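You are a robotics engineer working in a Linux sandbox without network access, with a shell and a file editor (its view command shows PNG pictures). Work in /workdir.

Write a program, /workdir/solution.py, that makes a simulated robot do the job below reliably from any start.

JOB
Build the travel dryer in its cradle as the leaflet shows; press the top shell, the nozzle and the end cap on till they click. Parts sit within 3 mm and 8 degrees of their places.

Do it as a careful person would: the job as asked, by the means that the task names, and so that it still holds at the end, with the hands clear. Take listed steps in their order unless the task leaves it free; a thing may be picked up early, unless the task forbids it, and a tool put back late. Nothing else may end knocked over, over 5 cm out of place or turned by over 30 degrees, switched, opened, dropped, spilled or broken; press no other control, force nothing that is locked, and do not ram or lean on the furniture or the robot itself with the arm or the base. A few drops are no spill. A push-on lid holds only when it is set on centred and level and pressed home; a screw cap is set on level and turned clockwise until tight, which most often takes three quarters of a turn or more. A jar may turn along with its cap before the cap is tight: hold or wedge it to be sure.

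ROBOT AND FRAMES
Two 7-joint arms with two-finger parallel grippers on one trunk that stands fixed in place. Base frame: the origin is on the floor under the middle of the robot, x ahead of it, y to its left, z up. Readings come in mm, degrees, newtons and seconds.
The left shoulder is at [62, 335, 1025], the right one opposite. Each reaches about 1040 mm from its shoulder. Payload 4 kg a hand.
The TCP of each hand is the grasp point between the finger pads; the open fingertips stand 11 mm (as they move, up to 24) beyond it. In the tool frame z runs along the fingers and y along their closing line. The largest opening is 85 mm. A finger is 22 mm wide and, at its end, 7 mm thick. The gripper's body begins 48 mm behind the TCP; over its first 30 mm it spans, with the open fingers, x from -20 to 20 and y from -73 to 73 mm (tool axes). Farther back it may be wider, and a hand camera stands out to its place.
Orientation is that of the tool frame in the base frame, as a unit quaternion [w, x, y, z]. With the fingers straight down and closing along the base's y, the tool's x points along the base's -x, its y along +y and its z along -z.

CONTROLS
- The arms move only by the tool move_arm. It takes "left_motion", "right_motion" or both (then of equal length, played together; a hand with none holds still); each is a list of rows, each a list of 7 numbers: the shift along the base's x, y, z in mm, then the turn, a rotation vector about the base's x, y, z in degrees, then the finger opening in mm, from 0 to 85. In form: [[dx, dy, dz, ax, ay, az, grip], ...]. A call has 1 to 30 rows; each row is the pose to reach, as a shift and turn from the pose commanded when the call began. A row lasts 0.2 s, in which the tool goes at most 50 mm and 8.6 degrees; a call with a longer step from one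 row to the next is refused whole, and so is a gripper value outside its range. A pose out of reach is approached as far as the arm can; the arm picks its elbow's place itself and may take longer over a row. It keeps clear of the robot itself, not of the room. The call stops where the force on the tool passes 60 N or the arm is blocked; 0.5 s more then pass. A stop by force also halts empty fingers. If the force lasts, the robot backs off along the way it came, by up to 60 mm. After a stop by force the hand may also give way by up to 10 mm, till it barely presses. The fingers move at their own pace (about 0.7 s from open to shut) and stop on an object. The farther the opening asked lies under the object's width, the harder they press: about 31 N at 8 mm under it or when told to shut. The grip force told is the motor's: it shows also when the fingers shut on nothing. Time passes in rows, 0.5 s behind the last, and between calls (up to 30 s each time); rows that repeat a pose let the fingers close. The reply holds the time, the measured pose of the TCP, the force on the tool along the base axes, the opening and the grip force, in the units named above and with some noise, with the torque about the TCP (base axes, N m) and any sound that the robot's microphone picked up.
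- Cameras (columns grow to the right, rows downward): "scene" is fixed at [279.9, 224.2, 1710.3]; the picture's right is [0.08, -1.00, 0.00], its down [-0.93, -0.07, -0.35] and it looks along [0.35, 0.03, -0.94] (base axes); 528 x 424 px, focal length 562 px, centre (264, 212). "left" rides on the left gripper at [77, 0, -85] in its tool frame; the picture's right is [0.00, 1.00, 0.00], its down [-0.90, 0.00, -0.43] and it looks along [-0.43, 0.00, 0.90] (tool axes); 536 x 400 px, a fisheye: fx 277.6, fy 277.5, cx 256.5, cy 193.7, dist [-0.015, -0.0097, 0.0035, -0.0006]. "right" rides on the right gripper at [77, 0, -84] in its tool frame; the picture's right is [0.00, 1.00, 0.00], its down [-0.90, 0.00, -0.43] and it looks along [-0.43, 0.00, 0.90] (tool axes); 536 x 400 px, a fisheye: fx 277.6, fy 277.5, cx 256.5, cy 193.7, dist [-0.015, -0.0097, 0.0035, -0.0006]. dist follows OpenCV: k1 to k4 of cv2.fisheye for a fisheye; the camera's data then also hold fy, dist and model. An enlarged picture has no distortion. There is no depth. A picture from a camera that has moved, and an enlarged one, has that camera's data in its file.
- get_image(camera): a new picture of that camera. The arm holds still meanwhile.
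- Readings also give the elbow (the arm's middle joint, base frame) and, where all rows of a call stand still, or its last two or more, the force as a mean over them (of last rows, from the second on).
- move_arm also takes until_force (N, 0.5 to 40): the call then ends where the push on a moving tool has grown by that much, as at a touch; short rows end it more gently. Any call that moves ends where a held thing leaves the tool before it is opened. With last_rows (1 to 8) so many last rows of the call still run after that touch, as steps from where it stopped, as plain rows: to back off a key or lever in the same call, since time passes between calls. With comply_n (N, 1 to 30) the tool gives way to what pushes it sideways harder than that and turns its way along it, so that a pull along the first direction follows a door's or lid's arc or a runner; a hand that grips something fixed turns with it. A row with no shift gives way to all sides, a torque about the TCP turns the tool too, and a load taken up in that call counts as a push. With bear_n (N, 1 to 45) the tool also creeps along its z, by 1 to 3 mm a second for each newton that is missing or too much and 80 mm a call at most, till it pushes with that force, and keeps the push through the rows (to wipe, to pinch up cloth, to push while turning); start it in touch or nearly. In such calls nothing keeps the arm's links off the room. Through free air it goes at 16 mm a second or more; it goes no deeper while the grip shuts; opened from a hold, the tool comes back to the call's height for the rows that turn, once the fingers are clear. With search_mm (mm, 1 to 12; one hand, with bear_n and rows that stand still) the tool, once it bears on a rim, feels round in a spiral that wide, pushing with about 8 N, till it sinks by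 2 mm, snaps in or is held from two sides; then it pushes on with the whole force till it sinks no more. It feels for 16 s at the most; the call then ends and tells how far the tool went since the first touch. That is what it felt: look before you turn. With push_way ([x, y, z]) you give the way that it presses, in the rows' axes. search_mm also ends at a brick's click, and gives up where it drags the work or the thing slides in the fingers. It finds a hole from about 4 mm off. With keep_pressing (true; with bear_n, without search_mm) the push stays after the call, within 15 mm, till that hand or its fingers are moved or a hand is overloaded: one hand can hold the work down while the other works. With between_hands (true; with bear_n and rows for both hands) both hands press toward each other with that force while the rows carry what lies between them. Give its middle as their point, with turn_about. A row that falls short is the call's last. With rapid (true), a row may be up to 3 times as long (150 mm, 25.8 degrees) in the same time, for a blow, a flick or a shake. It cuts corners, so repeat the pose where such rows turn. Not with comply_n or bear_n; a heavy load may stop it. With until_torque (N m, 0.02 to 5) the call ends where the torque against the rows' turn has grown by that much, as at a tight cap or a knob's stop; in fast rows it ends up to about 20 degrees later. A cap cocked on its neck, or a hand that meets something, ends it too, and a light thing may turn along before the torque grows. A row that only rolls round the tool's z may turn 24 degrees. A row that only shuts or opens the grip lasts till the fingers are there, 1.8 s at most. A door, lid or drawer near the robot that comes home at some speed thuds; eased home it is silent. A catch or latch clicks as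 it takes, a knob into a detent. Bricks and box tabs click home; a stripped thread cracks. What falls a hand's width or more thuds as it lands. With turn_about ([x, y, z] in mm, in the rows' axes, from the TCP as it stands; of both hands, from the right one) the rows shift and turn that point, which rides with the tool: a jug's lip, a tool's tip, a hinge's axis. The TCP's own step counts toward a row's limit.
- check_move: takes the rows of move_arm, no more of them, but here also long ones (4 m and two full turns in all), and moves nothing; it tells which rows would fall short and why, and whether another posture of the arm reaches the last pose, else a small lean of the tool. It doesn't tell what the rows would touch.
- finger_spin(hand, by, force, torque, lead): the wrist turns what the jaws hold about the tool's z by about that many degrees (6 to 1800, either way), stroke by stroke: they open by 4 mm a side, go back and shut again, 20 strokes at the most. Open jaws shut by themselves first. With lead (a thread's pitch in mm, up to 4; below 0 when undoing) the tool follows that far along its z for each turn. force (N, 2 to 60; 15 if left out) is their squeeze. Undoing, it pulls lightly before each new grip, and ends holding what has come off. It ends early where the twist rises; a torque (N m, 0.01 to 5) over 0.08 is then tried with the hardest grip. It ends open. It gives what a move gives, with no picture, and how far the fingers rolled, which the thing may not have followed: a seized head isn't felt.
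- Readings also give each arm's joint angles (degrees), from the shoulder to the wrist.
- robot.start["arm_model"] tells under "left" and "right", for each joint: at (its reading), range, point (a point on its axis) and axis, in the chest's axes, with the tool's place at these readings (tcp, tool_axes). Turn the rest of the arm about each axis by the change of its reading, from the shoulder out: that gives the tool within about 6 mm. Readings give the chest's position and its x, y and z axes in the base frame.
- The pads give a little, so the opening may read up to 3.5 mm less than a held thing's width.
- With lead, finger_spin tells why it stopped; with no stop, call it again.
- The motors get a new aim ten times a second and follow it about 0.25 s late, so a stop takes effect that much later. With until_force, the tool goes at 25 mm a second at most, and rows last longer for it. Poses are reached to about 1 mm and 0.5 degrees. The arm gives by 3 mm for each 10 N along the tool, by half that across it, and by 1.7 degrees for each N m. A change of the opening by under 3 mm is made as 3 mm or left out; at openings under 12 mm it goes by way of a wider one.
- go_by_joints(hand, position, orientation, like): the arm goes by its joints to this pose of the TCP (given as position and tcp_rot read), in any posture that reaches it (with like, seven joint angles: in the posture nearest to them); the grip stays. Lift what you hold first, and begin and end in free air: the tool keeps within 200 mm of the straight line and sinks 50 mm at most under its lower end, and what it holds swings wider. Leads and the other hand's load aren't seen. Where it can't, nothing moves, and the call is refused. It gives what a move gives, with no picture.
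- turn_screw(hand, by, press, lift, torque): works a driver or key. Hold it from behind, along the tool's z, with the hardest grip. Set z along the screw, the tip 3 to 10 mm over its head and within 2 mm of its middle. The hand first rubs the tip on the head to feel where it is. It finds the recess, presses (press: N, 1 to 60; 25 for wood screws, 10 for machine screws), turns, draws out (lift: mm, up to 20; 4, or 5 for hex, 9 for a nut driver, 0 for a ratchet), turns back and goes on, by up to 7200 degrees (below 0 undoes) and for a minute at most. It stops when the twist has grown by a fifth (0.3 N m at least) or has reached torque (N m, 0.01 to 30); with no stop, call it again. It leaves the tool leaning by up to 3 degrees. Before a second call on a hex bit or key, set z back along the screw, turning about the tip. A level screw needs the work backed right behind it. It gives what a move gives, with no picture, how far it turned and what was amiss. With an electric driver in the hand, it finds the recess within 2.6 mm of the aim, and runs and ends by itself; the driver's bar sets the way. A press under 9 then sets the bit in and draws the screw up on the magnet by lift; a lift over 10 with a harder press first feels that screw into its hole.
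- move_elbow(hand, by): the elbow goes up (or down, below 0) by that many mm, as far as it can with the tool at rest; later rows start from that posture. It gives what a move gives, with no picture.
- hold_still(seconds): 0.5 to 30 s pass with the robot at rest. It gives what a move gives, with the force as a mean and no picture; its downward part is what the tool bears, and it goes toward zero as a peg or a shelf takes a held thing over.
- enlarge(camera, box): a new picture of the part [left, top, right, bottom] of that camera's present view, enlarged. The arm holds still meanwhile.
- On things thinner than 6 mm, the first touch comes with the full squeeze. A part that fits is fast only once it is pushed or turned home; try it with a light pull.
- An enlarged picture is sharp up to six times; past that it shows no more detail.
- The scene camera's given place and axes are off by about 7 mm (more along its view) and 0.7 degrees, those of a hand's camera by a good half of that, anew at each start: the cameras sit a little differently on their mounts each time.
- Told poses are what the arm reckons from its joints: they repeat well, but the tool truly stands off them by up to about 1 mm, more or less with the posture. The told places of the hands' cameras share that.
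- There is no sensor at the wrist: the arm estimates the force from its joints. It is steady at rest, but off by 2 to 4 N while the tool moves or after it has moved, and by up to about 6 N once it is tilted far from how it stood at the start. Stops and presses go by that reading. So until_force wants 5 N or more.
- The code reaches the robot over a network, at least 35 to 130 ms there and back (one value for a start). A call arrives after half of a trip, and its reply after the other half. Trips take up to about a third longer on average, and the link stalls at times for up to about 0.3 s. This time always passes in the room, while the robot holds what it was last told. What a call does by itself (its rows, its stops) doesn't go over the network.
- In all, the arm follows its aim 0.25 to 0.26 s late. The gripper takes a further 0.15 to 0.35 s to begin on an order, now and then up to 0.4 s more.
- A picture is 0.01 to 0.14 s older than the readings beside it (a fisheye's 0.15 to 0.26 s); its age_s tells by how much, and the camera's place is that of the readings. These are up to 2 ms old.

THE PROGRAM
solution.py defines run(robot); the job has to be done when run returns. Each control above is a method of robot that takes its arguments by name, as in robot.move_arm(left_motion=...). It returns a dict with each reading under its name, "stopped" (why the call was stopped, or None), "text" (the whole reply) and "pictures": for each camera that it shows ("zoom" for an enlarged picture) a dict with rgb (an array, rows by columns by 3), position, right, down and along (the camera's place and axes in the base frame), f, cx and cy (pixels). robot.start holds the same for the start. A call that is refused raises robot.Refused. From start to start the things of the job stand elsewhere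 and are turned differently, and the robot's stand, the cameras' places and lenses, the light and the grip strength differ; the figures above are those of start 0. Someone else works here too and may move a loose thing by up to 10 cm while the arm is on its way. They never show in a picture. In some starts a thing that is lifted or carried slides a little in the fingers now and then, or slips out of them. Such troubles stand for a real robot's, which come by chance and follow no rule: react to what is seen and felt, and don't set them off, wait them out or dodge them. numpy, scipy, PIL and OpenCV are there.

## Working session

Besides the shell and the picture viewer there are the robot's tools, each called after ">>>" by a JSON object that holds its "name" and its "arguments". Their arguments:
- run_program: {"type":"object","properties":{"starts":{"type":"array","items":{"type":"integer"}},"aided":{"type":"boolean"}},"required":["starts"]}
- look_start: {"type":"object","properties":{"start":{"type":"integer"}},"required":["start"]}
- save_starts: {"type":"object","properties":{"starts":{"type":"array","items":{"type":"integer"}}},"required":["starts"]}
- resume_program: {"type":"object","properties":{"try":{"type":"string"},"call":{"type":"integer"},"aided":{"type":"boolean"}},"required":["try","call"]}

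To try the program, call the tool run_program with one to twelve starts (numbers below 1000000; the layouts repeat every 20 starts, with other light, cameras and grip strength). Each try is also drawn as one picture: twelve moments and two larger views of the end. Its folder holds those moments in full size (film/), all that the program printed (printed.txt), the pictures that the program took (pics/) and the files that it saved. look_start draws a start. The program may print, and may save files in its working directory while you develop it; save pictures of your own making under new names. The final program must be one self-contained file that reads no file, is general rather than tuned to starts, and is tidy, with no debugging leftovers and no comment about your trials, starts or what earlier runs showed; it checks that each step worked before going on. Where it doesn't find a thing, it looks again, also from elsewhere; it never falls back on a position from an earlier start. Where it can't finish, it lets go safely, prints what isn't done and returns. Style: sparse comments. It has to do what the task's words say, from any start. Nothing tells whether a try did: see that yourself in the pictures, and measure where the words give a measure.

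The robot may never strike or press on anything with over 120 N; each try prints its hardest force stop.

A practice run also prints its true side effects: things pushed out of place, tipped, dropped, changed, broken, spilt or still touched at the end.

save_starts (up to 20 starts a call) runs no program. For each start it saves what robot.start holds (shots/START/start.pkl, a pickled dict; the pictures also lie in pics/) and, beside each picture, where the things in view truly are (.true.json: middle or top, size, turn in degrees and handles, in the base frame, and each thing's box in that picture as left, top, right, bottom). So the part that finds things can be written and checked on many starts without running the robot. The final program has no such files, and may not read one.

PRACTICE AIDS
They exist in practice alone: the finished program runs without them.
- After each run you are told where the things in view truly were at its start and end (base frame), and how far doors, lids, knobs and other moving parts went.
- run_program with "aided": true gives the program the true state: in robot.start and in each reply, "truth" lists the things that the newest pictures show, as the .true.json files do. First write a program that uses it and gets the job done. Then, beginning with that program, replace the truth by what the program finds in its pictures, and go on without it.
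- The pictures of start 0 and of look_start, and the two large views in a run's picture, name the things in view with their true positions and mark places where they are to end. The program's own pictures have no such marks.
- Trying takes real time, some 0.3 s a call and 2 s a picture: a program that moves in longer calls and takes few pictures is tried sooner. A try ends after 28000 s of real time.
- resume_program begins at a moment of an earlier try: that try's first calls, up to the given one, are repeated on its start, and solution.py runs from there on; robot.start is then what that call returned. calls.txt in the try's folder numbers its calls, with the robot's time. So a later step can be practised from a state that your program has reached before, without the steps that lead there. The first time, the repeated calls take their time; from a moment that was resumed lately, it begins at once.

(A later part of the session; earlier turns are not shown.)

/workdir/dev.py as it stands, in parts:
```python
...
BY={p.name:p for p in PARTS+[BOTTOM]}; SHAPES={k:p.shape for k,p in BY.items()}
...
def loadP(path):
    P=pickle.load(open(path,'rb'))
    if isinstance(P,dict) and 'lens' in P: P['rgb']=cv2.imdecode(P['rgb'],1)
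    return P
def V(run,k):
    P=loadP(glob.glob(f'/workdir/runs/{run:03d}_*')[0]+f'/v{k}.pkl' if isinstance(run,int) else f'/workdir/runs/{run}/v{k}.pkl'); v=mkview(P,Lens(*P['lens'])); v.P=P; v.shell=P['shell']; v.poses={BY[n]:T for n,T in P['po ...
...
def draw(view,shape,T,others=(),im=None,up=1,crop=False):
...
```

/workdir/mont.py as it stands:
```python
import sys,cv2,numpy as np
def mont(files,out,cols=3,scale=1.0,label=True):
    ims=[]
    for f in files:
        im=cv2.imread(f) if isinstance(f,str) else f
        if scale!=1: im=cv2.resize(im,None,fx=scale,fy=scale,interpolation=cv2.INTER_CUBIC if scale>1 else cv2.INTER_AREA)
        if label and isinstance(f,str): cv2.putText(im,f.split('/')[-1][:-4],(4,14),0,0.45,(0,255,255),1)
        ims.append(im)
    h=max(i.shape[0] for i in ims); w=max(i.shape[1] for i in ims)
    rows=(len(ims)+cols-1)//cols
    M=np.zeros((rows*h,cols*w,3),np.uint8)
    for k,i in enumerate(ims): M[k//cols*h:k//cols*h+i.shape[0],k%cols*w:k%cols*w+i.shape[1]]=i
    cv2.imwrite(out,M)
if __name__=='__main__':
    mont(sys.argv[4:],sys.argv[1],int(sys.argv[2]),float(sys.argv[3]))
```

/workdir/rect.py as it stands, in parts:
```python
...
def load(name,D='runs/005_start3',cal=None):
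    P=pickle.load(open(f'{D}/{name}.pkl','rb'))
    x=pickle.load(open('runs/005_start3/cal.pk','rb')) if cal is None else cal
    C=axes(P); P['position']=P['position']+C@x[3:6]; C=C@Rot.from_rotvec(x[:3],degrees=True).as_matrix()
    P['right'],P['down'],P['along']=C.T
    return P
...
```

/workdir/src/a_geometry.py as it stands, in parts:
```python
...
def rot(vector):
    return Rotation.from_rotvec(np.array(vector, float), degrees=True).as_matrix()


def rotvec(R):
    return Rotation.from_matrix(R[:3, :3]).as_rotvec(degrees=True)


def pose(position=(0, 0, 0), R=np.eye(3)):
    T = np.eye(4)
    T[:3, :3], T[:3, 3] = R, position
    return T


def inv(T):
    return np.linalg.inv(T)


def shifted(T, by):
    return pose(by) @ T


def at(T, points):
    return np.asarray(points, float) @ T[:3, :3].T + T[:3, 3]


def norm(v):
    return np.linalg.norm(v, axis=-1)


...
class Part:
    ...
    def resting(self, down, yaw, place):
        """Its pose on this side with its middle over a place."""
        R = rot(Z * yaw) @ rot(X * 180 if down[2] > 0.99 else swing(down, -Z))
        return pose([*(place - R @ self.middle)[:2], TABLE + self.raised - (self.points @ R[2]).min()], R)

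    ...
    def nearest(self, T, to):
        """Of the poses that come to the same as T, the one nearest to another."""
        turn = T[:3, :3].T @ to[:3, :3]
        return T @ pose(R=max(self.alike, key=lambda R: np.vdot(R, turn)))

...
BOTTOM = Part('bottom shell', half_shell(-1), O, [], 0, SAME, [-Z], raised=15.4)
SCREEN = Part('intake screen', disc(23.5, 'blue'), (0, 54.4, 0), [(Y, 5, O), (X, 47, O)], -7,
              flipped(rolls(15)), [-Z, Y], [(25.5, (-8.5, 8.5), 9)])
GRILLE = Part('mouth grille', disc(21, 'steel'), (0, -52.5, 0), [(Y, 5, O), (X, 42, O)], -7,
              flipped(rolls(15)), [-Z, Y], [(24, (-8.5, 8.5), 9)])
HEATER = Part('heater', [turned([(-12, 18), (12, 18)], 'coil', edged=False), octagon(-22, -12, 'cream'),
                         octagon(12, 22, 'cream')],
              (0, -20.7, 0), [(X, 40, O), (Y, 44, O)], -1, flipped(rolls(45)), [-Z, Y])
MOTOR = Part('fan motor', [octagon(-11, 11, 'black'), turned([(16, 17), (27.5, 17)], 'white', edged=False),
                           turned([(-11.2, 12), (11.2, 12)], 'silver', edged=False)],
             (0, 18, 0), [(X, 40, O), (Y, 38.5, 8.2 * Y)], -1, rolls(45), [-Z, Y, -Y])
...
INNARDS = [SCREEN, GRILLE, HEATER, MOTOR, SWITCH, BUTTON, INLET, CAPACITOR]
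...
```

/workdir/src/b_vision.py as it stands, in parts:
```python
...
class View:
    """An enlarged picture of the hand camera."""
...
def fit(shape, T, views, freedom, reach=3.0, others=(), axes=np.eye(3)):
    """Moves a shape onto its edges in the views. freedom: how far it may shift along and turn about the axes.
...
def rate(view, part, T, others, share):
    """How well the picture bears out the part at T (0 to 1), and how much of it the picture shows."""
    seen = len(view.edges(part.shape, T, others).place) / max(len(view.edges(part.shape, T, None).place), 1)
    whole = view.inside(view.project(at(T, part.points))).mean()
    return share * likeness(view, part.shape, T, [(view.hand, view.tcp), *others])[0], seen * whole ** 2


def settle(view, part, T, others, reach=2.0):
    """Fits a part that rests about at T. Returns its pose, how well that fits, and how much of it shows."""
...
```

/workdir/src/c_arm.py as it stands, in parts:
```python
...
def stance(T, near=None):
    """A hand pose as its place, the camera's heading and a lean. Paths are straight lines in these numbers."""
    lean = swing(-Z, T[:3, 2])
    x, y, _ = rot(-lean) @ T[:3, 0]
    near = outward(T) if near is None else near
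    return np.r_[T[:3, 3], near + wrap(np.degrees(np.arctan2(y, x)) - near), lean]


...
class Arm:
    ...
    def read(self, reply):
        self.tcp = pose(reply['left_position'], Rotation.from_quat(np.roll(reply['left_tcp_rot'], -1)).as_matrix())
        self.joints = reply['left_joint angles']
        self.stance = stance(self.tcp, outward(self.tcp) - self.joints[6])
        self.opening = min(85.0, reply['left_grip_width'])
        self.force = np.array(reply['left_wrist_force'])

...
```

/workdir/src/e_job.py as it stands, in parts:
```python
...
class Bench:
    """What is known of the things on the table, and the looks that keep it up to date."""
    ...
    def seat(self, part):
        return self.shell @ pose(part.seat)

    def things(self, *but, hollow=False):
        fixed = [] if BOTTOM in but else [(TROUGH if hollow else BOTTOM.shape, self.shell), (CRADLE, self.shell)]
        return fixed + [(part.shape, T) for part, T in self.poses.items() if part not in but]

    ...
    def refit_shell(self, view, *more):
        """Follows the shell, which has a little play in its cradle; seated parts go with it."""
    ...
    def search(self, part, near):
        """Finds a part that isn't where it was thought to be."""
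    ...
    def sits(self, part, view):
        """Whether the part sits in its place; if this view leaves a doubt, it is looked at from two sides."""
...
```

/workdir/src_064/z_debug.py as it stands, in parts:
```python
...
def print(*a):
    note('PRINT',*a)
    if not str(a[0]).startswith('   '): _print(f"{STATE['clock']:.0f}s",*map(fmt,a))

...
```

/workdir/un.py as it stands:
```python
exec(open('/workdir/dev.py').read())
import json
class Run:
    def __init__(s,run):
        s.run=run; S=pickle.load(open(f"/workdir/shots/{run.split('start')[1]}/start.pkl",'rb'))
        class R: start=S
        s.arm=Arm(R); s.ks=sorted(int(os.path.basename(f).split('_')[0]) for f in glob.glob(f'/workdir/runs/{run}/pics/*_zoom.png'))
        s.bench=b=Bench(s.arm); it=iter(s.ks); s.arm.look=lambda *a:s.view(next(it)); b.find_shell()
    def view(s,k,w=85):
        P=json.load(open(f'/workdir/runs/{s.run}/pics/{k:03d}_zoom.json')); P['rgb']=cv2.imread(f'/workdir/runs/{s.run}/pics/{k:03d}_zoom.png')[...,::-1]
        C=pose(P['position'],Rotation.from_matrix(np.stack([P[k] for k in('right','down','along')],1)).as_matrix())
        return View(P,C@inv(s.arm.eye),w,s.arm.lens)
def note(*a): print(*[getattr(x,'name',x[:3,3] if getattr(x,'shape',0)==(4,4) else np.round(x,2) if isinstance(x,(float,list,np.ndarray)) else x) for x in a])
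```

```bash
cd /workdir && cat > t68.py <<'EOF'
exec(open('/workdir/dev.py').read())
for k in range(1,11):
    P=loadP(f'runs/066_start422/v{k}.pkl'); T=pose(*P['tool']); C=pose(P['position'],np.stack([P[k] for k in('right','down','along')],1))
    E=inv(T)@C; print(k,stance(T)[:4],E[:3,3],rotvec(E),P['position']-at(T,[77,0,-85]))
EOF
python3 t68.py; cat t422.py; cat sheet.py; awk '{print $4}' runs/064_start422/calls.txt | head -120 | tr '\n' ' '; ls runs/064_start422/pics | grep zoom.png | head -50 | tr '\n' ' '
```

```text
1 [680.2  299.6  959.3   -0.34] [ 77.9  -0.1 -84.2] [-19.91 -20.    88.27] [ 0.9   0.09 -0.8 ]
2 [699.1  245.   911.     0.34] [ 78.07  -0.07 -84.04] [-19.94 -19.96  88.45] [ 1.07  0.08 -0.95]
3 [698.5 241.7 910.5 -90.4] [ 76.45  -1.34 -84.22] [-19.92 -19.98  88.31] [ 1.35  0.54 -0.78]
4 [699.   241.8  910.5   89.84] [ 77.18   0.82 -84.31] [-20.09 -19.9   88.33] [ 0.82  0.18 -0.69]
5 [733.4  241.5  846.4   89.84] [ 76.96   0.4  -83.87] [-20.09 -19.98  88.4 ] [ 0.4  -0.04 -1.13]
6 [732.7  242.5  845.1   -0.11] [ 77.86   0.11 -84.01] [-19.9  -19.99  88.29] [ 0.86 -0.12 -0.99]
7 [734.1  241.8  845.4  -90.32] [ 76.59  -1.   -84.1 ] [-19.91 -20.09  88.27] [ 1.   0.4 -0.9]
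8 [698.6  242.9  895.2  -64.58] [ 77.2   -0.78 -83.97] [-19.94 -20.07  88.39] [ 0.79  0.16 -1.03]
9 [698.6  241.8  895.1   64.84] [ 77.26   0.79 -84.18] [-19.98 -19.93  88.41] [ 0.82 -0.11 -0.83]
10 [688.8  202.5  959.2   -0.34] [ 77.77  -0.33 -83.78] [-20.03 -19.91  88.27] [ 0.78  0.33 -1.21]
exec(open('un.py').read())
ims=[]
for run in '064_start422','064_start414','064_start419':
    r=Run(run); v=r.view(r.ks[0]); m=r.arm.lens.mount; print(m[:3,3],rotvec(m), r.arm.eye[:3,:3].T@r.arm.eye[:3,3], v.f, v.rgb.shape)
    im=draw(v,pad_faces(85),v.tcp,None,up=3); h=im.shape[0]; ims.append(im[int(h*.68):])
cv2.imwrite('v/q.png',np.vstack([cv2.resize(i,(1500,480)) for i in ims]))
import sys,glob,cv2,numpy as np,os
def tile(f,s=400):
    im=cv2.resize(cv2.imread(f),(s,s),interpolation=cv2.INTER_AREA); cv2.putText(im,f.split('/')[1][4:]+' '+os.path.basename(f)[:-9],(4,16),0,0.5,(0,255,255),1); return im
def sheet(fs,cols=4,s=400,out='v/sheet.png'):
    t=[tile(f,s) for f in fs]
    while len(t)%cols: t.append(t[0]*0)
    cv2.imwrite(out,np.vstack([np.hstack(t[i:i+cols]) for i in range(0,len(t),cols)]))
def zooms(run): return sorted(glob.glob(f'runs/{run}/pics/*_zoom.png'),key=lambda f:int(os.path.basename(f).split('_')[0]))
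if __name__=='__main__':
    fs=[]
    for a in sys.argv[1:]:
        run,ks=a.split(':'); z=zooms(run)
        for k in ks.split(','):
            if '..' in k: i,j=map(int,k.split('..')); fs+=z[i:j or None]
            else: fs.append(z[int(k)])
    sheet(fs,4 if len(fs)<13 else 6,400 if len(fs)<13 else 270)
move_arm go_by_joints move_arm enlarge move_arm enlarge move_arm enlarge move_arm enlarge move_arm enlarge check_move move_arm move_arm enlarge check_move move_arm move_arm move_arm move_arm move_arm enlarge move_arm move_arm enlarge move_arm move_arm move_arm move_arm move_arm enlarge check_move move_arm move_arm enlarge check_move move_arm move_arm move_arm move_arm move_arm enlarge move_arm move_arm move_arm enlarge move_arm move_arm move_arm move_arm move_arm move_arm move_arm move_arm move_arm move_arm move_arm move_arm move_arm move_arm move_arm move_arm move_arm move_arm move_arm move_arm move_arm move_arm move_arm move_arm move_arm move_arm move_arm move_arm move_arm move_arm move_arm move_arm move_arm move_arm move_arm move_arm move_arm move_arm move_arm move_arm move_arm move_arm move_arm move_arm move_arm move_arm move_arm move_arm move_arm move_arm move_arm move_arm move_arm move_arm move_arm move_arm move_arm move_arm move_arm move_arm move_arm move_arm enlarge check_move move_arm move_arm enlarge check_move move_arm move_arm move_arm enlarge move_arm 006_zoom.png 009_zoom.png 011_zoom.png 013_zoom.png 016_zoom.png 021_zoom.png 030_zoom.png 033_zoom.png 040_zoom.png 045_zoom.png 053_zoom.png 058_zoom.png 130_zoom.png 135_zoom.png 140_zoom.png 145_zoom.png 152_zoom.png 158_zoom.png 175_zoom.png 181_zoom.png 186_zoom.png 242_zoom.png 245_zoom.png 247_zoom.png 253_zoom.png 269_zoom.png 276_zoom.png 281_zoom.png 288_zoom.png 291_zoom.png 294_zoom.png 296_zoom.png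 298_zoom.png 300_zoom.png 302_zoom.png 304_zoom.png 307_zoom.png 312_zoom.png 314_zoom.png 322_zoom.png 324_zoom.png 327_zoom.png 329_zoom.png 331_zoom.png 333_zoom.png 335_zoom.png 337_zoom.png 340_zoom.png 342_zoom.png 344_zoom.png 
```

```bash
cd /workdir && python3 - <<'EOF'
s=open('un.py').read()
s=s.replace("return View(P,C@inv(s.arm.eye),w,s.arm.lens)","E=pose([77,0,-84.1],rot([-19.97,-19.97,88.33])); return View(P,shifted(C,[-.85,-.15,0])@inv(E),w,s.arm.lens)")
open('un.py','w').write(s)
EOF
cat > t69.py <<'EOF'
exec(open('/workdir/un.py').read())
R=Run('064_start422'); b=R.bench
for i,k in enumerate(R.ks[:40]):
    v=R.view(k); print(i,k,stance(v.tcp), fit(BOTTOM.shape,b.shell,[v],[1.5,1.5,0,0,0,.7],2)[0][:2,3] if norm(v.tcp[:2,3]-b.shell[:2,3])<90 else '')
EOF
python3 t69.py; python3 sheet.py 064_start422:16..28
```

```text
shell 0.67 0.85 [744.12 242.19 785.3 ]
0 6 [680.33 299.62 960.14  -0.05   0.27  -0.12   0.  ] [745.06 244.19]
1 9 [700.2  244.87 910.13   0.03  -0.03   0.17   0.  ] [744.12 242.19]
2 11 [688.78 408.02 959.6   -0.16  -0.23  -0.22   0.  ] 
3 13 [689.03 201.8  960.01  -0.08   0.3    0.08  -0.  ] [744.73 240.56]
4 16 [674.09   9.58 959.21  -0.17  -1.98  -3.73   0.  ] 
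5 21 [684.26 450.77 859.9   -1.46   0.11   0.15  -0.  ] 
6 30 [683.76 449.74 794.79  -0.01   0.13   0.06  -0.  ] 
7 33 [743.35 296.9  851.69  -0.01   0.09   0.07  -0.  ] [743.6  242.59]
8 40 [743.15 297.28 865.01   0.01   0.09  -0.07   0.  ] [744.03 243.39]
9 45 [683.34 370.87 856.57  -0.61  -0.2    0.42   0.  ] 
10 53 [684.14 369.9  792.02  -0.14   0.11  -0.06   0.  ] 
11 58 [744.95 190.98 849.11  -0.14   0.1   -0.07   0.  ] [744.47 241.2 ]
12 130 [744.22 190.56 871.04  -0.28  -0.05  -0.04   0.  ] [744.02 242.51]
13 135 [758.77 366.21 848.95  85.87  -0.03   0.09   0.  ] 
14 140 [757.63 366.11 782.88  85.89  -0.09  -0.48   0.  ] 
15 145 [744.09 222.18 840.67  90.08   0.02   0.11  -0.  ] [744.02 243.36]
16 152 [745.16 222.32 861.69  90.03  -0.36   0.09   0.  ] [743.83 243.15]
17 158 [804.88 482.45 838.22   6.97   1.81 -14.69   0.  ] 
18 175 [739.2  468.2  848.46  89.65   0.1   -0.02   0.  ] 
19 181 [739.84 469.2  783.17  90.17   0.1    0.03  -0.  ] 
20 186 [744.67 261.43 840.71  89.74  -0.08  -0.12   0.  ] [744.05 243.51]
21 242 [743.74 264.11 860.42  90.05  -0.16   0.13   0.  ] [743.27 243.47]
22 245 [743.71 261.19 880.67 -64.89  -0.06   0.24   0.  ] [744.23 241.38]
23 247 [742.86 261.25 880.8   64.88   0.08  -0.     0.  ] [743.89 242.79]
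24 253 [742.44 257.97 874.74  90.91  -0.81  -1.07   0.  ] [743.38 242.58]
25 269 [663.93 167.61 848.68  89.94   0.31   0.16  -0.  ] 
26 276 [663.68 172.32 782.94  89.09  -0.03   0.03   0.  ] 
27 281 [743.76 261.67 840.89  90.41   0.08  -0.24   0.  ] [743.37 243.04]
28 288 [743.08 261.18 856.73  89.99   0.42  -0.17   0.  ] [744.05 242.55]
29 291 [743.55 261.4  880.63 -64.93   0.41   0.06  -0.  ] [743.75 241.82]
30 294 [743.07 260.58 879.48  64.8   -0.07  -0.35   0.  ] [743.6  243.27]
31 296 [743.61 261.63 930.69   0.3   -0.01  -0.38   0.  ] [744.44 242.94]
32 298 [687.93 407.61 959.79  -0.15   0.18   0.22  -0.  ] 
33 300 [689.   203.01 960.16  -0.15  -0.17  -0.1    0.  ] [744.8  240.42]
34 302 [674.92  10.24 959.42  -0.    -1.94  -3.17   0.  ] 
35 304 [745.19 270.3  880.8  -65.02  -0.24  -0.38   0.  ] [744.07 243.44]
36 307 [745.02 269.02 880.6   65.04  -0.22  -0.11   0.  ] [743.7  242.78]
37 312 [744.96 267.09 880.68 -64.83   0.17  -0.05   0.  ] [743.84 241.81]
38 314 [744.34 266.55 880.28  64.79   0.11  -0.34   0.  ] [743.9  243.06]
39 322 [773.03 282.11 880.52 -64.97  -0.01  -4.     0.  ] [743.8  241.68]
```

View /workdir/v/sheet.png

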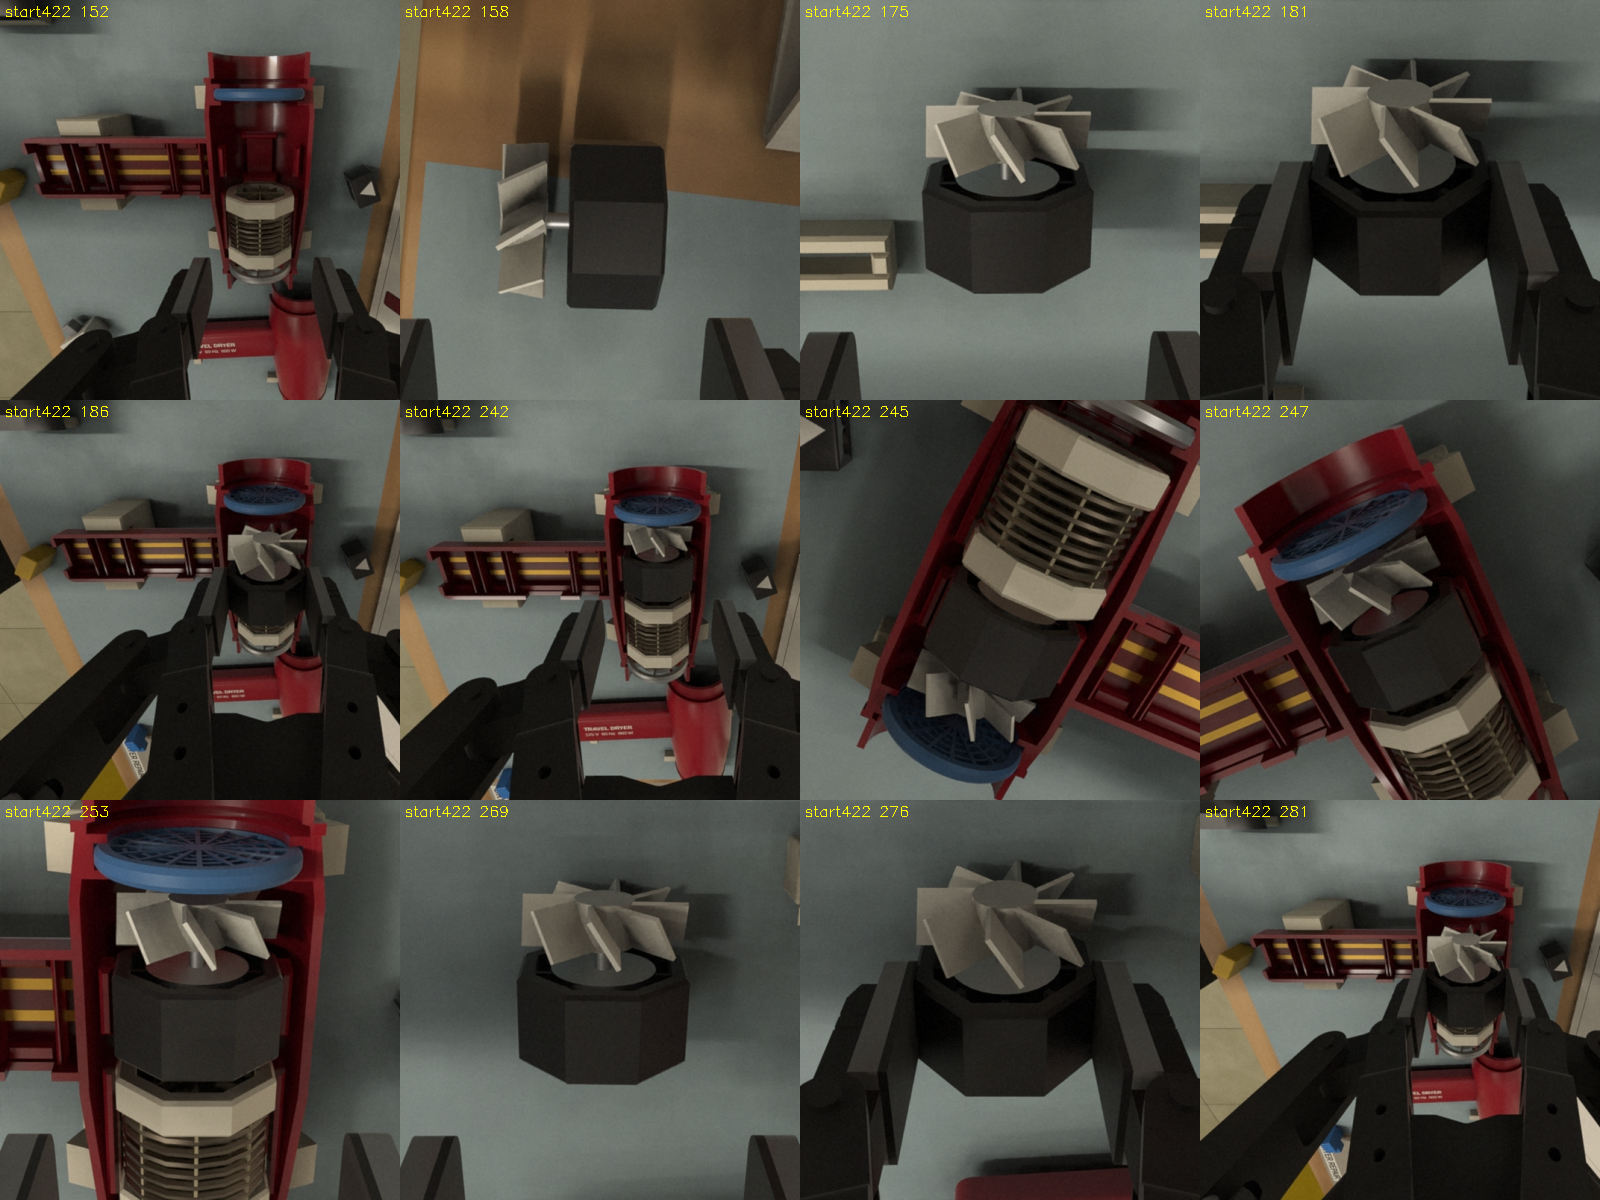

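```bash
cd /workdir && cat > t70.py <<'EOF'
exec(open('/workdir/un.py').read())
R=Run('064_start422'); b=R.bench; b.shell=pose([743.7,243.1,785.3])
for p in SCREEN,GRILLE,HEATER,MOTOR: b.poses[p]=b.seat(p)
ims=[]
for ks in (242,245,247),(288,291,294):
    v=R.view(ks[0],47); it=iter(ks[1:]); R.arm.look=lambda *a:R.view(next(it)); b.poses[MOTOR]=b.seat(MOTOR)
    def nope(*a): print('SEARCH')
    b.search=nope
    print(b.sits(MOTOR,v), (inv(b.seat(MOTOR))@b.poses[MOTOR])[:3,3], rotvec(inv(b.seat(MOTOR))@MOTOR.nearest(b.poses[MOTOR],b.seat(MOTOR))))
    for k in ks:
        w=R.view(k,47 if k==ks[0] else 85); ims.append(draw(w,MOTOR.shape,b.seat(MOTOR),b.things(MOTOR),up=3,crop=500))
    b.attempts.append((MOTOR,at(b.seat(MOTOR),MOTOR.middle)))
cv2.imwrite('v/q.png',np.vstack([np.hstack(ims[:3]),np.hstack(ims[3:])]))
EOF
python3 t70.py
```

```text
shell 0.67 0.85 [744.12 242.19 785.3 ]
fan motor sits 0.54 [-0.2  -3.99  0.18] [1.99 0.08 0.16] 
fan motor examine [743.7 261.1 785.3] [0.54 0.5  0.49 0.48] [745.15 257.4  788.37] 
False [ 1.45 -3.7   3.07] [-0.62 -0.43 -0.05]
fan motor sits 0.43 [ 0.06 -4.23  0.4 ] [-4.86  0.49  1.21] 
fan motor examine [743.7 261.1 785.3] [0.47 0.46 0.44 0.42] [744.66 257.9  788.11] 
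SEARCH
True [0. 0. 0.] [0. 0. 0.]
```

View /workdir/v/q.png

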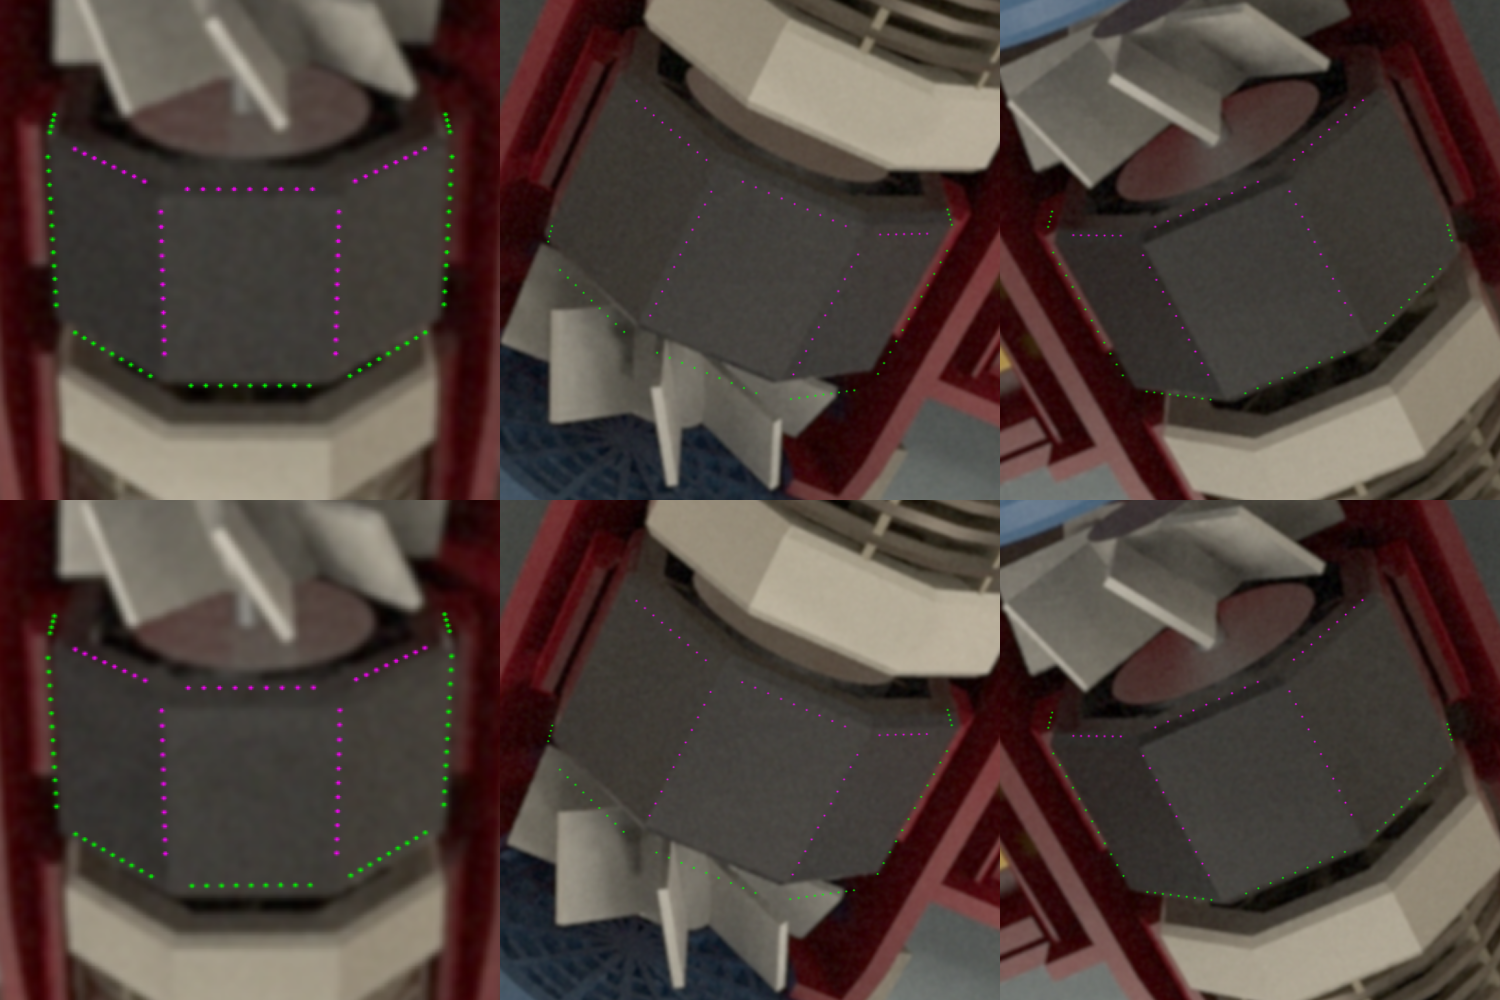

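```bash
cd /workdir && for p in "fan motor" heater "intake screen" "mouth grille" "switch block" "cold shot button" "cord inlet" capacitor; do echo "== $p"; grep -h "$p sits" runs/05[0-9]_*/log.txt runs/06[0-3]_*/log.txt 2>/dev/null | sed 's/.*sits //; s/TRUE.*//' | python3 -c "
import sys,re,numpy as np
A=np.array([[float(x) for x in re.findall(r'-?[\d.]+',l)][:7] for l in sys.stdin])
bad=(A[:,0]<.4)|(np.linalg.norm(A[:,1:4],axis=1)>2.5)|(np.linalg.norm(A[:,4:],axis=1)>6)
print(len(A),'doubt',bad.sum(),'median',np.median(A,0).round(2)); print(A[bad][:12])
"; done
```

```text
== fan motor
63 doubt 4 median [ 0.66  0.34 -0.34  0.06  1.5  -0.61 -0.16]
[[ 0.47 -0.43  6.2   0.59 -1.3   0.15 -0.16]
 [ 0.53  0.24  2.    0.16  5.3   0.31 -8.1 ]
 [ 0.56 -0.34 -5.5   0.44  1.8   0.18  1.5 ]
 [ 0.4   0.99 -3.    0.39 -0.3  -1.3  -3.1 ]]
== heater
61 doubt 0 median [0.82 0.   0.04 0.2  0.25 0.5  0.09]
[]
== intake screen
62 doubt 0 median [ 0.85  0.26  0.24  0.04  1.2   0.01 -0.04]
[]
== mouth grille
61 doubt 8 median [ 0.68 -0.24 -0.4   0.   -1.9   0.01  0.51]
[[ 0.39  0.2  -0.15 -0.01 -1.9   0.01  0.3 ]
 [ 0.38 -0.05 -0.13 -0.01 -1.2  -0.04  0.59]
 [ 0.37  0.01 -0.11  0.01 -2.4  -0.01  1.2 ]
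 [ 0.33  0.21 -0.65  0.01 -3.1   0.23  0.54]
 [ 0.31 -0.06 -0.17 -0.03 -2.    0.1   0.34]
 [ 0.32 -0.23 -0.35 -0.01 -2.3   0.15  0.67]
 [ 0.33 -0.11 -0.17 -0.03 -0.97 -0.09 -0.43]
 [ 0.66 -0.49 -1.1   0.02 -4.8   0.1   4.2 ]]
== switch block
61 doubt 1 median [ 0.88  0.29 -0.13  0.21 -1.8   0.06  0.4 ]
[[ 0.78 -0.13 -0.64  0.16 -5.7   0.67  2.  ]]
== cold shot button
59 doubt 0 median [ 0.9  -0.07  0.12  0.01 -0.8   0.7  -0.07]
[]
== cord inlet
58 doubt 15 median [ 0.67  0.98  0.02 -0.06  0.04  0.9  -0.32]
[[ 0.38  1.6   0.38 -0.08 -0.58  0.31 -0.37]
 [ 0.37  1.1   0.39 -0.1   0.31  0.7  -0.85]
 [ 0.33  0.79  0.38 -0.09  0.6   1.   -1.4 ]
 [ 0.39  1.3  -0.14 -0.1   0.08  0.8  -0.75]
 [ 0.36  1.3  -0.35 -0.08  0.17  0.72 -0.25]
 [ 0.36  0.45  0.01 -0.06 -0.16  0.9  -0.51]
 [ 0.37  1.4   0.18 -0.09  0.51  1.1  -0.98]
 [ 0.39  2.3   0.33 -0.1   0.22  0.07 -0.36]
 [ 0.34  0.95 -0.28 -0.09  0.2   0.75 -0.8 ]
 [ 0.38  2.1   0.68 -0.12  0.39  0.18 -0.54]
 [ 0.39  0.97  0.16 -0.08 -0.06  0.96 -0.53]
 [ 0.37  1.7   0.27 -0.09  0.05  0.59 -0.95]]
== capacitor
58 doubt 0 median [ 0.93 -0.51 -0.22  0.11 -0.25  1.    0.22]
[]
```

```bash
cd /workdir && cat > t71.py <<'EOF'
exec(open('/workdir/un.py').read())
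R=Run('064_start422'); b=R.bench; ims=[]
for k,w,y in (175,55,468.2),(181,40,468.2),(269,55,172),(276,40,172):
    v=R.view(k,w); T=MOTOR.resting(-Z,0,O); T[:2,3]=v.tcp[0,3],y
    for dy in (-3,0,3):
        U,g,s=settle(v,MOTOR,shifted(T,dy*Y),[]); print(k,v.tcp[:3,3],U[:3,3],round(g,2))
    ims.append(draw(v,MOTOR.shape,U,(),up=3,crop=500))
for k in 186,281:
    v=R.view(k,40); T=pose(v.tcp[:3,3]+[0,0,-21.5+0]); 
    best=max((fit(MOTOR.shape,shifted(T,[0,dy,dz]),[v],[.5,2,2,.1,.1,.1],1.5,()) for dy in (-3,0,3) for dz in (-3,0,3)),key=lambda f:f[1]); print(k,(best[0]-v.tcp)[:3,3],best[1])
    ims.append(draw(v,MOTOR.shape,best[0],(),up=3,crop=500))
cv2.imwrite('v/q.png',np.vstack([np.hstack(ims[:3]),np.hstack(ims[3:])]))
EOF
python3 t71.py
```

```text
shell 0.67 0.85 [744.12 242.19 785.3 ]
175 [739.2  468.2  848.46] [740.6  468.86 760.  ] 0.64
175 [739.2  468.2  848.46] [740.6  468.87 760.  ] 0.64
175 [739.2  468.2  848.46] [740.6  468.87 760.  ] 0.64
181 [739.84 469.2  783.17] [739.81 468.8  760.  ] 0.64
181 [739.84 469.2  783.17] [739.81 468.8  760.  ] 0.64
181 [739.84 469.2  783.17] [739.81 468.8  760.  ] 0.64
269 [663.93 167.61 848.68] [663.43 172.06 760.  ] 0.64
269 [663.93 167.61 848.68] [663.43 172.06 760.  ] 0.64
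269 [663.93 167.61 848.68] [663.43 172.06 760.  ] 0.64
276 [663.68 172.32 782.94] [663.83 171.85 760.  ] 0.61
276 [663.68 172.32 782.94] [663.83 171.85 760.  ] 0.61
276 [663.68 172.32 782.94] [663.81 171.85 760.  ] 0.61
186 [  0.27  -1.4  -24.25] 0.749211504438845
281 [ -0.28  -2.47 -23.71] 0.7541597687697522
```

View /workdir/v/q.png

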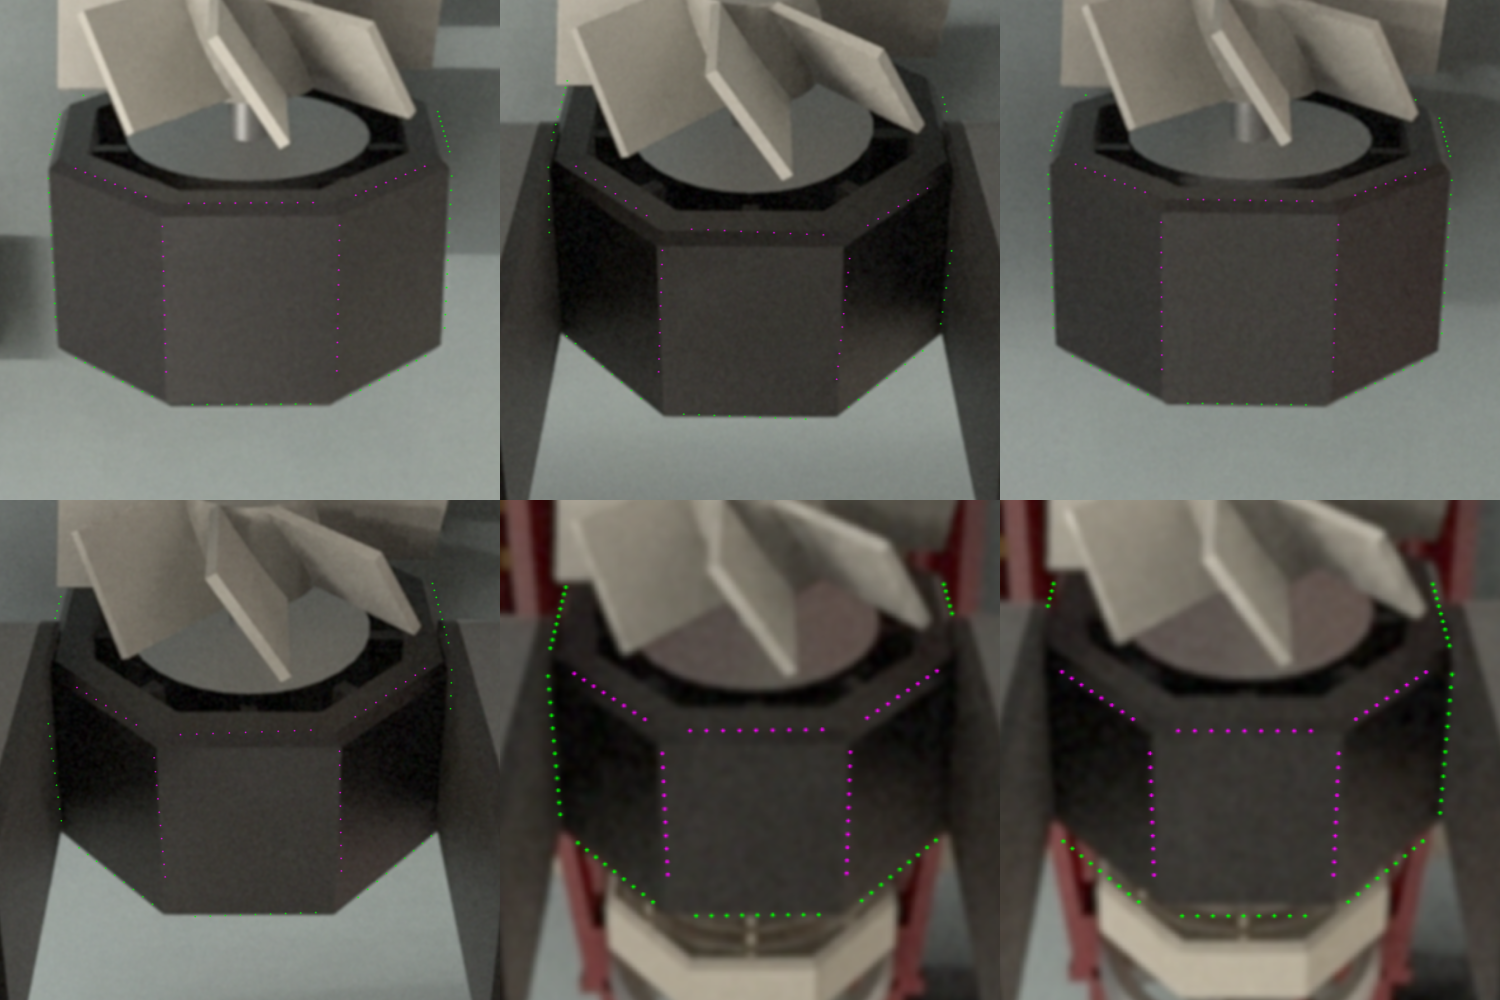

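```bash
cd /workdir && cat > t72.py <<'EOF'
exec(open('/workdir/dev.py').read())
import sys
from multiprocessing import Pool
cv2.setNumThreads(1)
def cases():
    for f in sorted(glob.glob('runs/0[56]*/log.txt')):
        run=f.split('/')[1]; seen=set()
        for l in open(f):
            m=re.match(r'\d+s c\d+ p(\d+) (.*) sits .*?(TRUE.*)?$',l)
            if m and m[2] in BY and BY[m[2]] in INNARDS and os.path.exists(f'runs/{run}/v{m[1]}.pkl') and m[1] not in seen:
                seen.add(m[1]); yield run,int(m[1]),m[2],m[3]
def one(c):
    run,k,name,truth=c; v=V(run,k); part=BY[name]
    b=Bench(None); b.shell=v.shell; b.poses=dict(v.poses); b.refit_shell(v); others=b.things(part); out=[]
    for d in O,4*Y,-4*Y,-5*Z,-8*Z:
        seat=shifted(b.seat(part),d); row=[]
        for reach in 2,0.7:
            T,share=fit(part.shape,seat,[v],[1.5,1.5,.3,2,2,2],reach,others); good,_=rate(v,part,T,others,share)
            row.append([good,share,norm((T-seat)[:3,3]),norm(rotvec(inv(seat)@T)),(T-seat)[1,3]])
        out.append(row)
    return c,np.array(out)
if __name__=='__main__':
    C=list(cases()); print(len(C)); R=Pool(os.cpu_count()).map(one,C); pickle.dump(R,open('t72.pk','wb'))
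EOF
nproc; time python3 t72.py; python3 - <<'EOF'
import pickle,numpy as np
np.set_printoptions(precision=2,suppress=True,linewidth=200)
R=pickle.load(open('/workdir/t72.pk','rb'))
for name in sorted({c[2] for c,_ in R}):
    A=np.array([a for c,a in R if c[2]==name]); ok=(A[...,0]>.4)&(A[...,2]<2.5)&(A[...,3]<6)
    best=np.take_along_axis(ok,A[...,0].argmax(2)[...,None],2)[...,0]
    print(name,len(A),'wide',ok[:,:,0].mean(0),'tight',ok[:,:,1].mean(0),'best',best.mean(0))
for c,a in R:
    if c[2]=='fan motor' and (a[0,0,2]>2 or a[0,1,2]>2): print(c,a[0,0],a[0,1])
EOF
```

```text
2
304
capacitor 44 wide [1. 0. 0. 0. 0.] tight [0.95 0.91 0.84 0.   0.  ] best [1. 0. 0. 0. 0.]
cold shot button 31 wide [1.   0.   0.   0.23 0.  ] tight [1.   0.97 0.94 0.26 0.13] best [1.   0.   0.   0.19 0.  ]
cord inlet 29 wide [1.   0.   0.   0.66 0.  ] tight [1.   0.03 0.28 0.69 0.  ] best [1.   0.   0.   0.66 0.  ]
fan motor 34 wide [0.85 0.18 0.59 0.06 0.  ] tight [0.94 0.24 0.56 0.06 0.03] best [0.94 0.18 0.65 0.06 0.  ]
heater 39 wide [1.   0.   0.   0.15 0.  ] tight [1.   0.08 0.51 0.15 0.  ] best [1.   0.   0.   0.15 0.  ]
intake screen 62 wide [1.   0.05 0.   0.4  0.  ] tight [1.   0.1  0.5  0.4  0.23] best [1.   0.05 0.   0.4  0.11]
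mouth grille 32 wide [0.97 0.31 0.09 0.78 0.84] tight [0.91 0.16 0.09 0.97 0.88] best [0.97 0.34 0.09 0.91 0.81]
switch block 33 wide [1. 0. 0. 0. 0.] tight [1.   0.79 0.39 0.03 0.  ] best [1.   0.   0.   0.03 0.  ]
('053_start42', 22, 'fan motor', 'TRUE [743, 268, 786] -97 90') [ 0.52  0.68  2.35  2.25 -2.31] [ 0.55  0.67  1.43  2.44 -1.39]
('054_start41', 30, 'fan motor', 'TRUE [744, 268, 786] -96 90') [ 0.48  0.61  3.02  4.77 -2.91] [ 0.57  0.69  0.61  2.19 -0.41]
('054_start42', 22, 'fan motor', 'TRUE [743, 269, 786] 95 90') [ 0.56  0.72  4.35  1.58 -4.32] [ 0.59  0.7   0.58  1.72 -0.19]
('054_start51', 23, 'fan motor', 'TRUE [743, 322, 785] -90 76') [0.61 0.74 6.26 1.4  6.22] [ 0.21  0.48  0.34  1.73 -0.09]
('054_start71', 35, 'fan motor', 'TRUE [743, 317, 792] 90 106') [ 0.56  0.63  5.58  2.41 -5.55] [0.21 0.34 0.76 2.32 0.02]
('062_start303', 22, 'fan motor', 'TRUE [744, 318, 786] -106 90') [ 0.4   0.57  3.16  3.35 -2.98] [ 0.55  0.74  0.93  1.78 -0.63]
('062_start310', 23, 'fan motor', 'TRUE [744, 318, 786] -108 90') [ 0.46  0.61  2.09  4.67 -1.86] [0.6  0.76 0.57 1.75 0.  ]
real	2m1.868s
user	3m54.076s
sys	0m3.224s
```

```bash
cd /workdir && python3 - <<'EOF'
import glob,re
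for f in sorted(glob.glob('runs/0[456]*/log.txt')):
    sh=[]
    for l in open(f):
        m=re.search(r' short \[([\d.]+) ',l)
        if m: sh.append(float(m[1])); continue
        if (' sits ' in l or 'PRINT' in l) and sh:
            if len(sh)>=9: print(f.split('/')[1],len(sh),min(sh),sh[-1],l.strip()[:150])
            sh=[]
        if ' take ' in l: sh=[]
EOF
```

```text
041_start22 13 1.5 1.5 135s c102 p12 mouth grille sits 0.73 [-0.41 1.1 0.05] [0.52 0.26 -0.25] TRUE [743, 191, 786] -5 90
041_start36 13 8.5 8.8 156s c120 p11 PRINT mouth grille: it does not go into its place; trying again
053_start41 13 3.9 4.0 135s c94 p9 intake screen sits 0.94 [0.31 -0.96 -0.00] [-1.4 -0.28 0.39] TRUE [743, 297, 786] -10 90
053_start46 9 1.4 1.4 542s c342 p59 cold shot button sits 0.84 [0.61 -0.06 -0.06] [-0.26 -1.7 -0.07] TRUE [700, 300, 785] -90 178
054_start40 13 6.5 8.3 159s c113 p13 mouth grille sits 0.55 [-1.4 0.92 0.00] [0.21 -0.08 0.84] TRUE [743, 241, 786] -6 90
054_start42 13 3.9 4.3 161s c113 p13 mouth grille sits 0.80 [-1.1 -0.06 0.03] [1.1 -0.45 0.31] TRUE [743, 191, 786] 23 91
054_start71 12 2.5 2.5 296s c216 p35 fan motor sits 0.56 [-0.34 -5.5 0.44] [1.8 0.18 1.5] TRUE [743, 317, 792] 90 106
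062_start304 13 2.9 3.0 361s c282 p39 capacitor sits 0.81 [-0.47 0.34 0.15] [-0.25 0.13 0.62] TRUE [641, 356, 785] 90 0
062_start307 13 2.8 2.9 413s c295 p47 cord inlet sits 0.77 [0.99 -0.01 0.06] [0.60 1.9 -0.23] TRUE [619, 257, 785] -90 0
```

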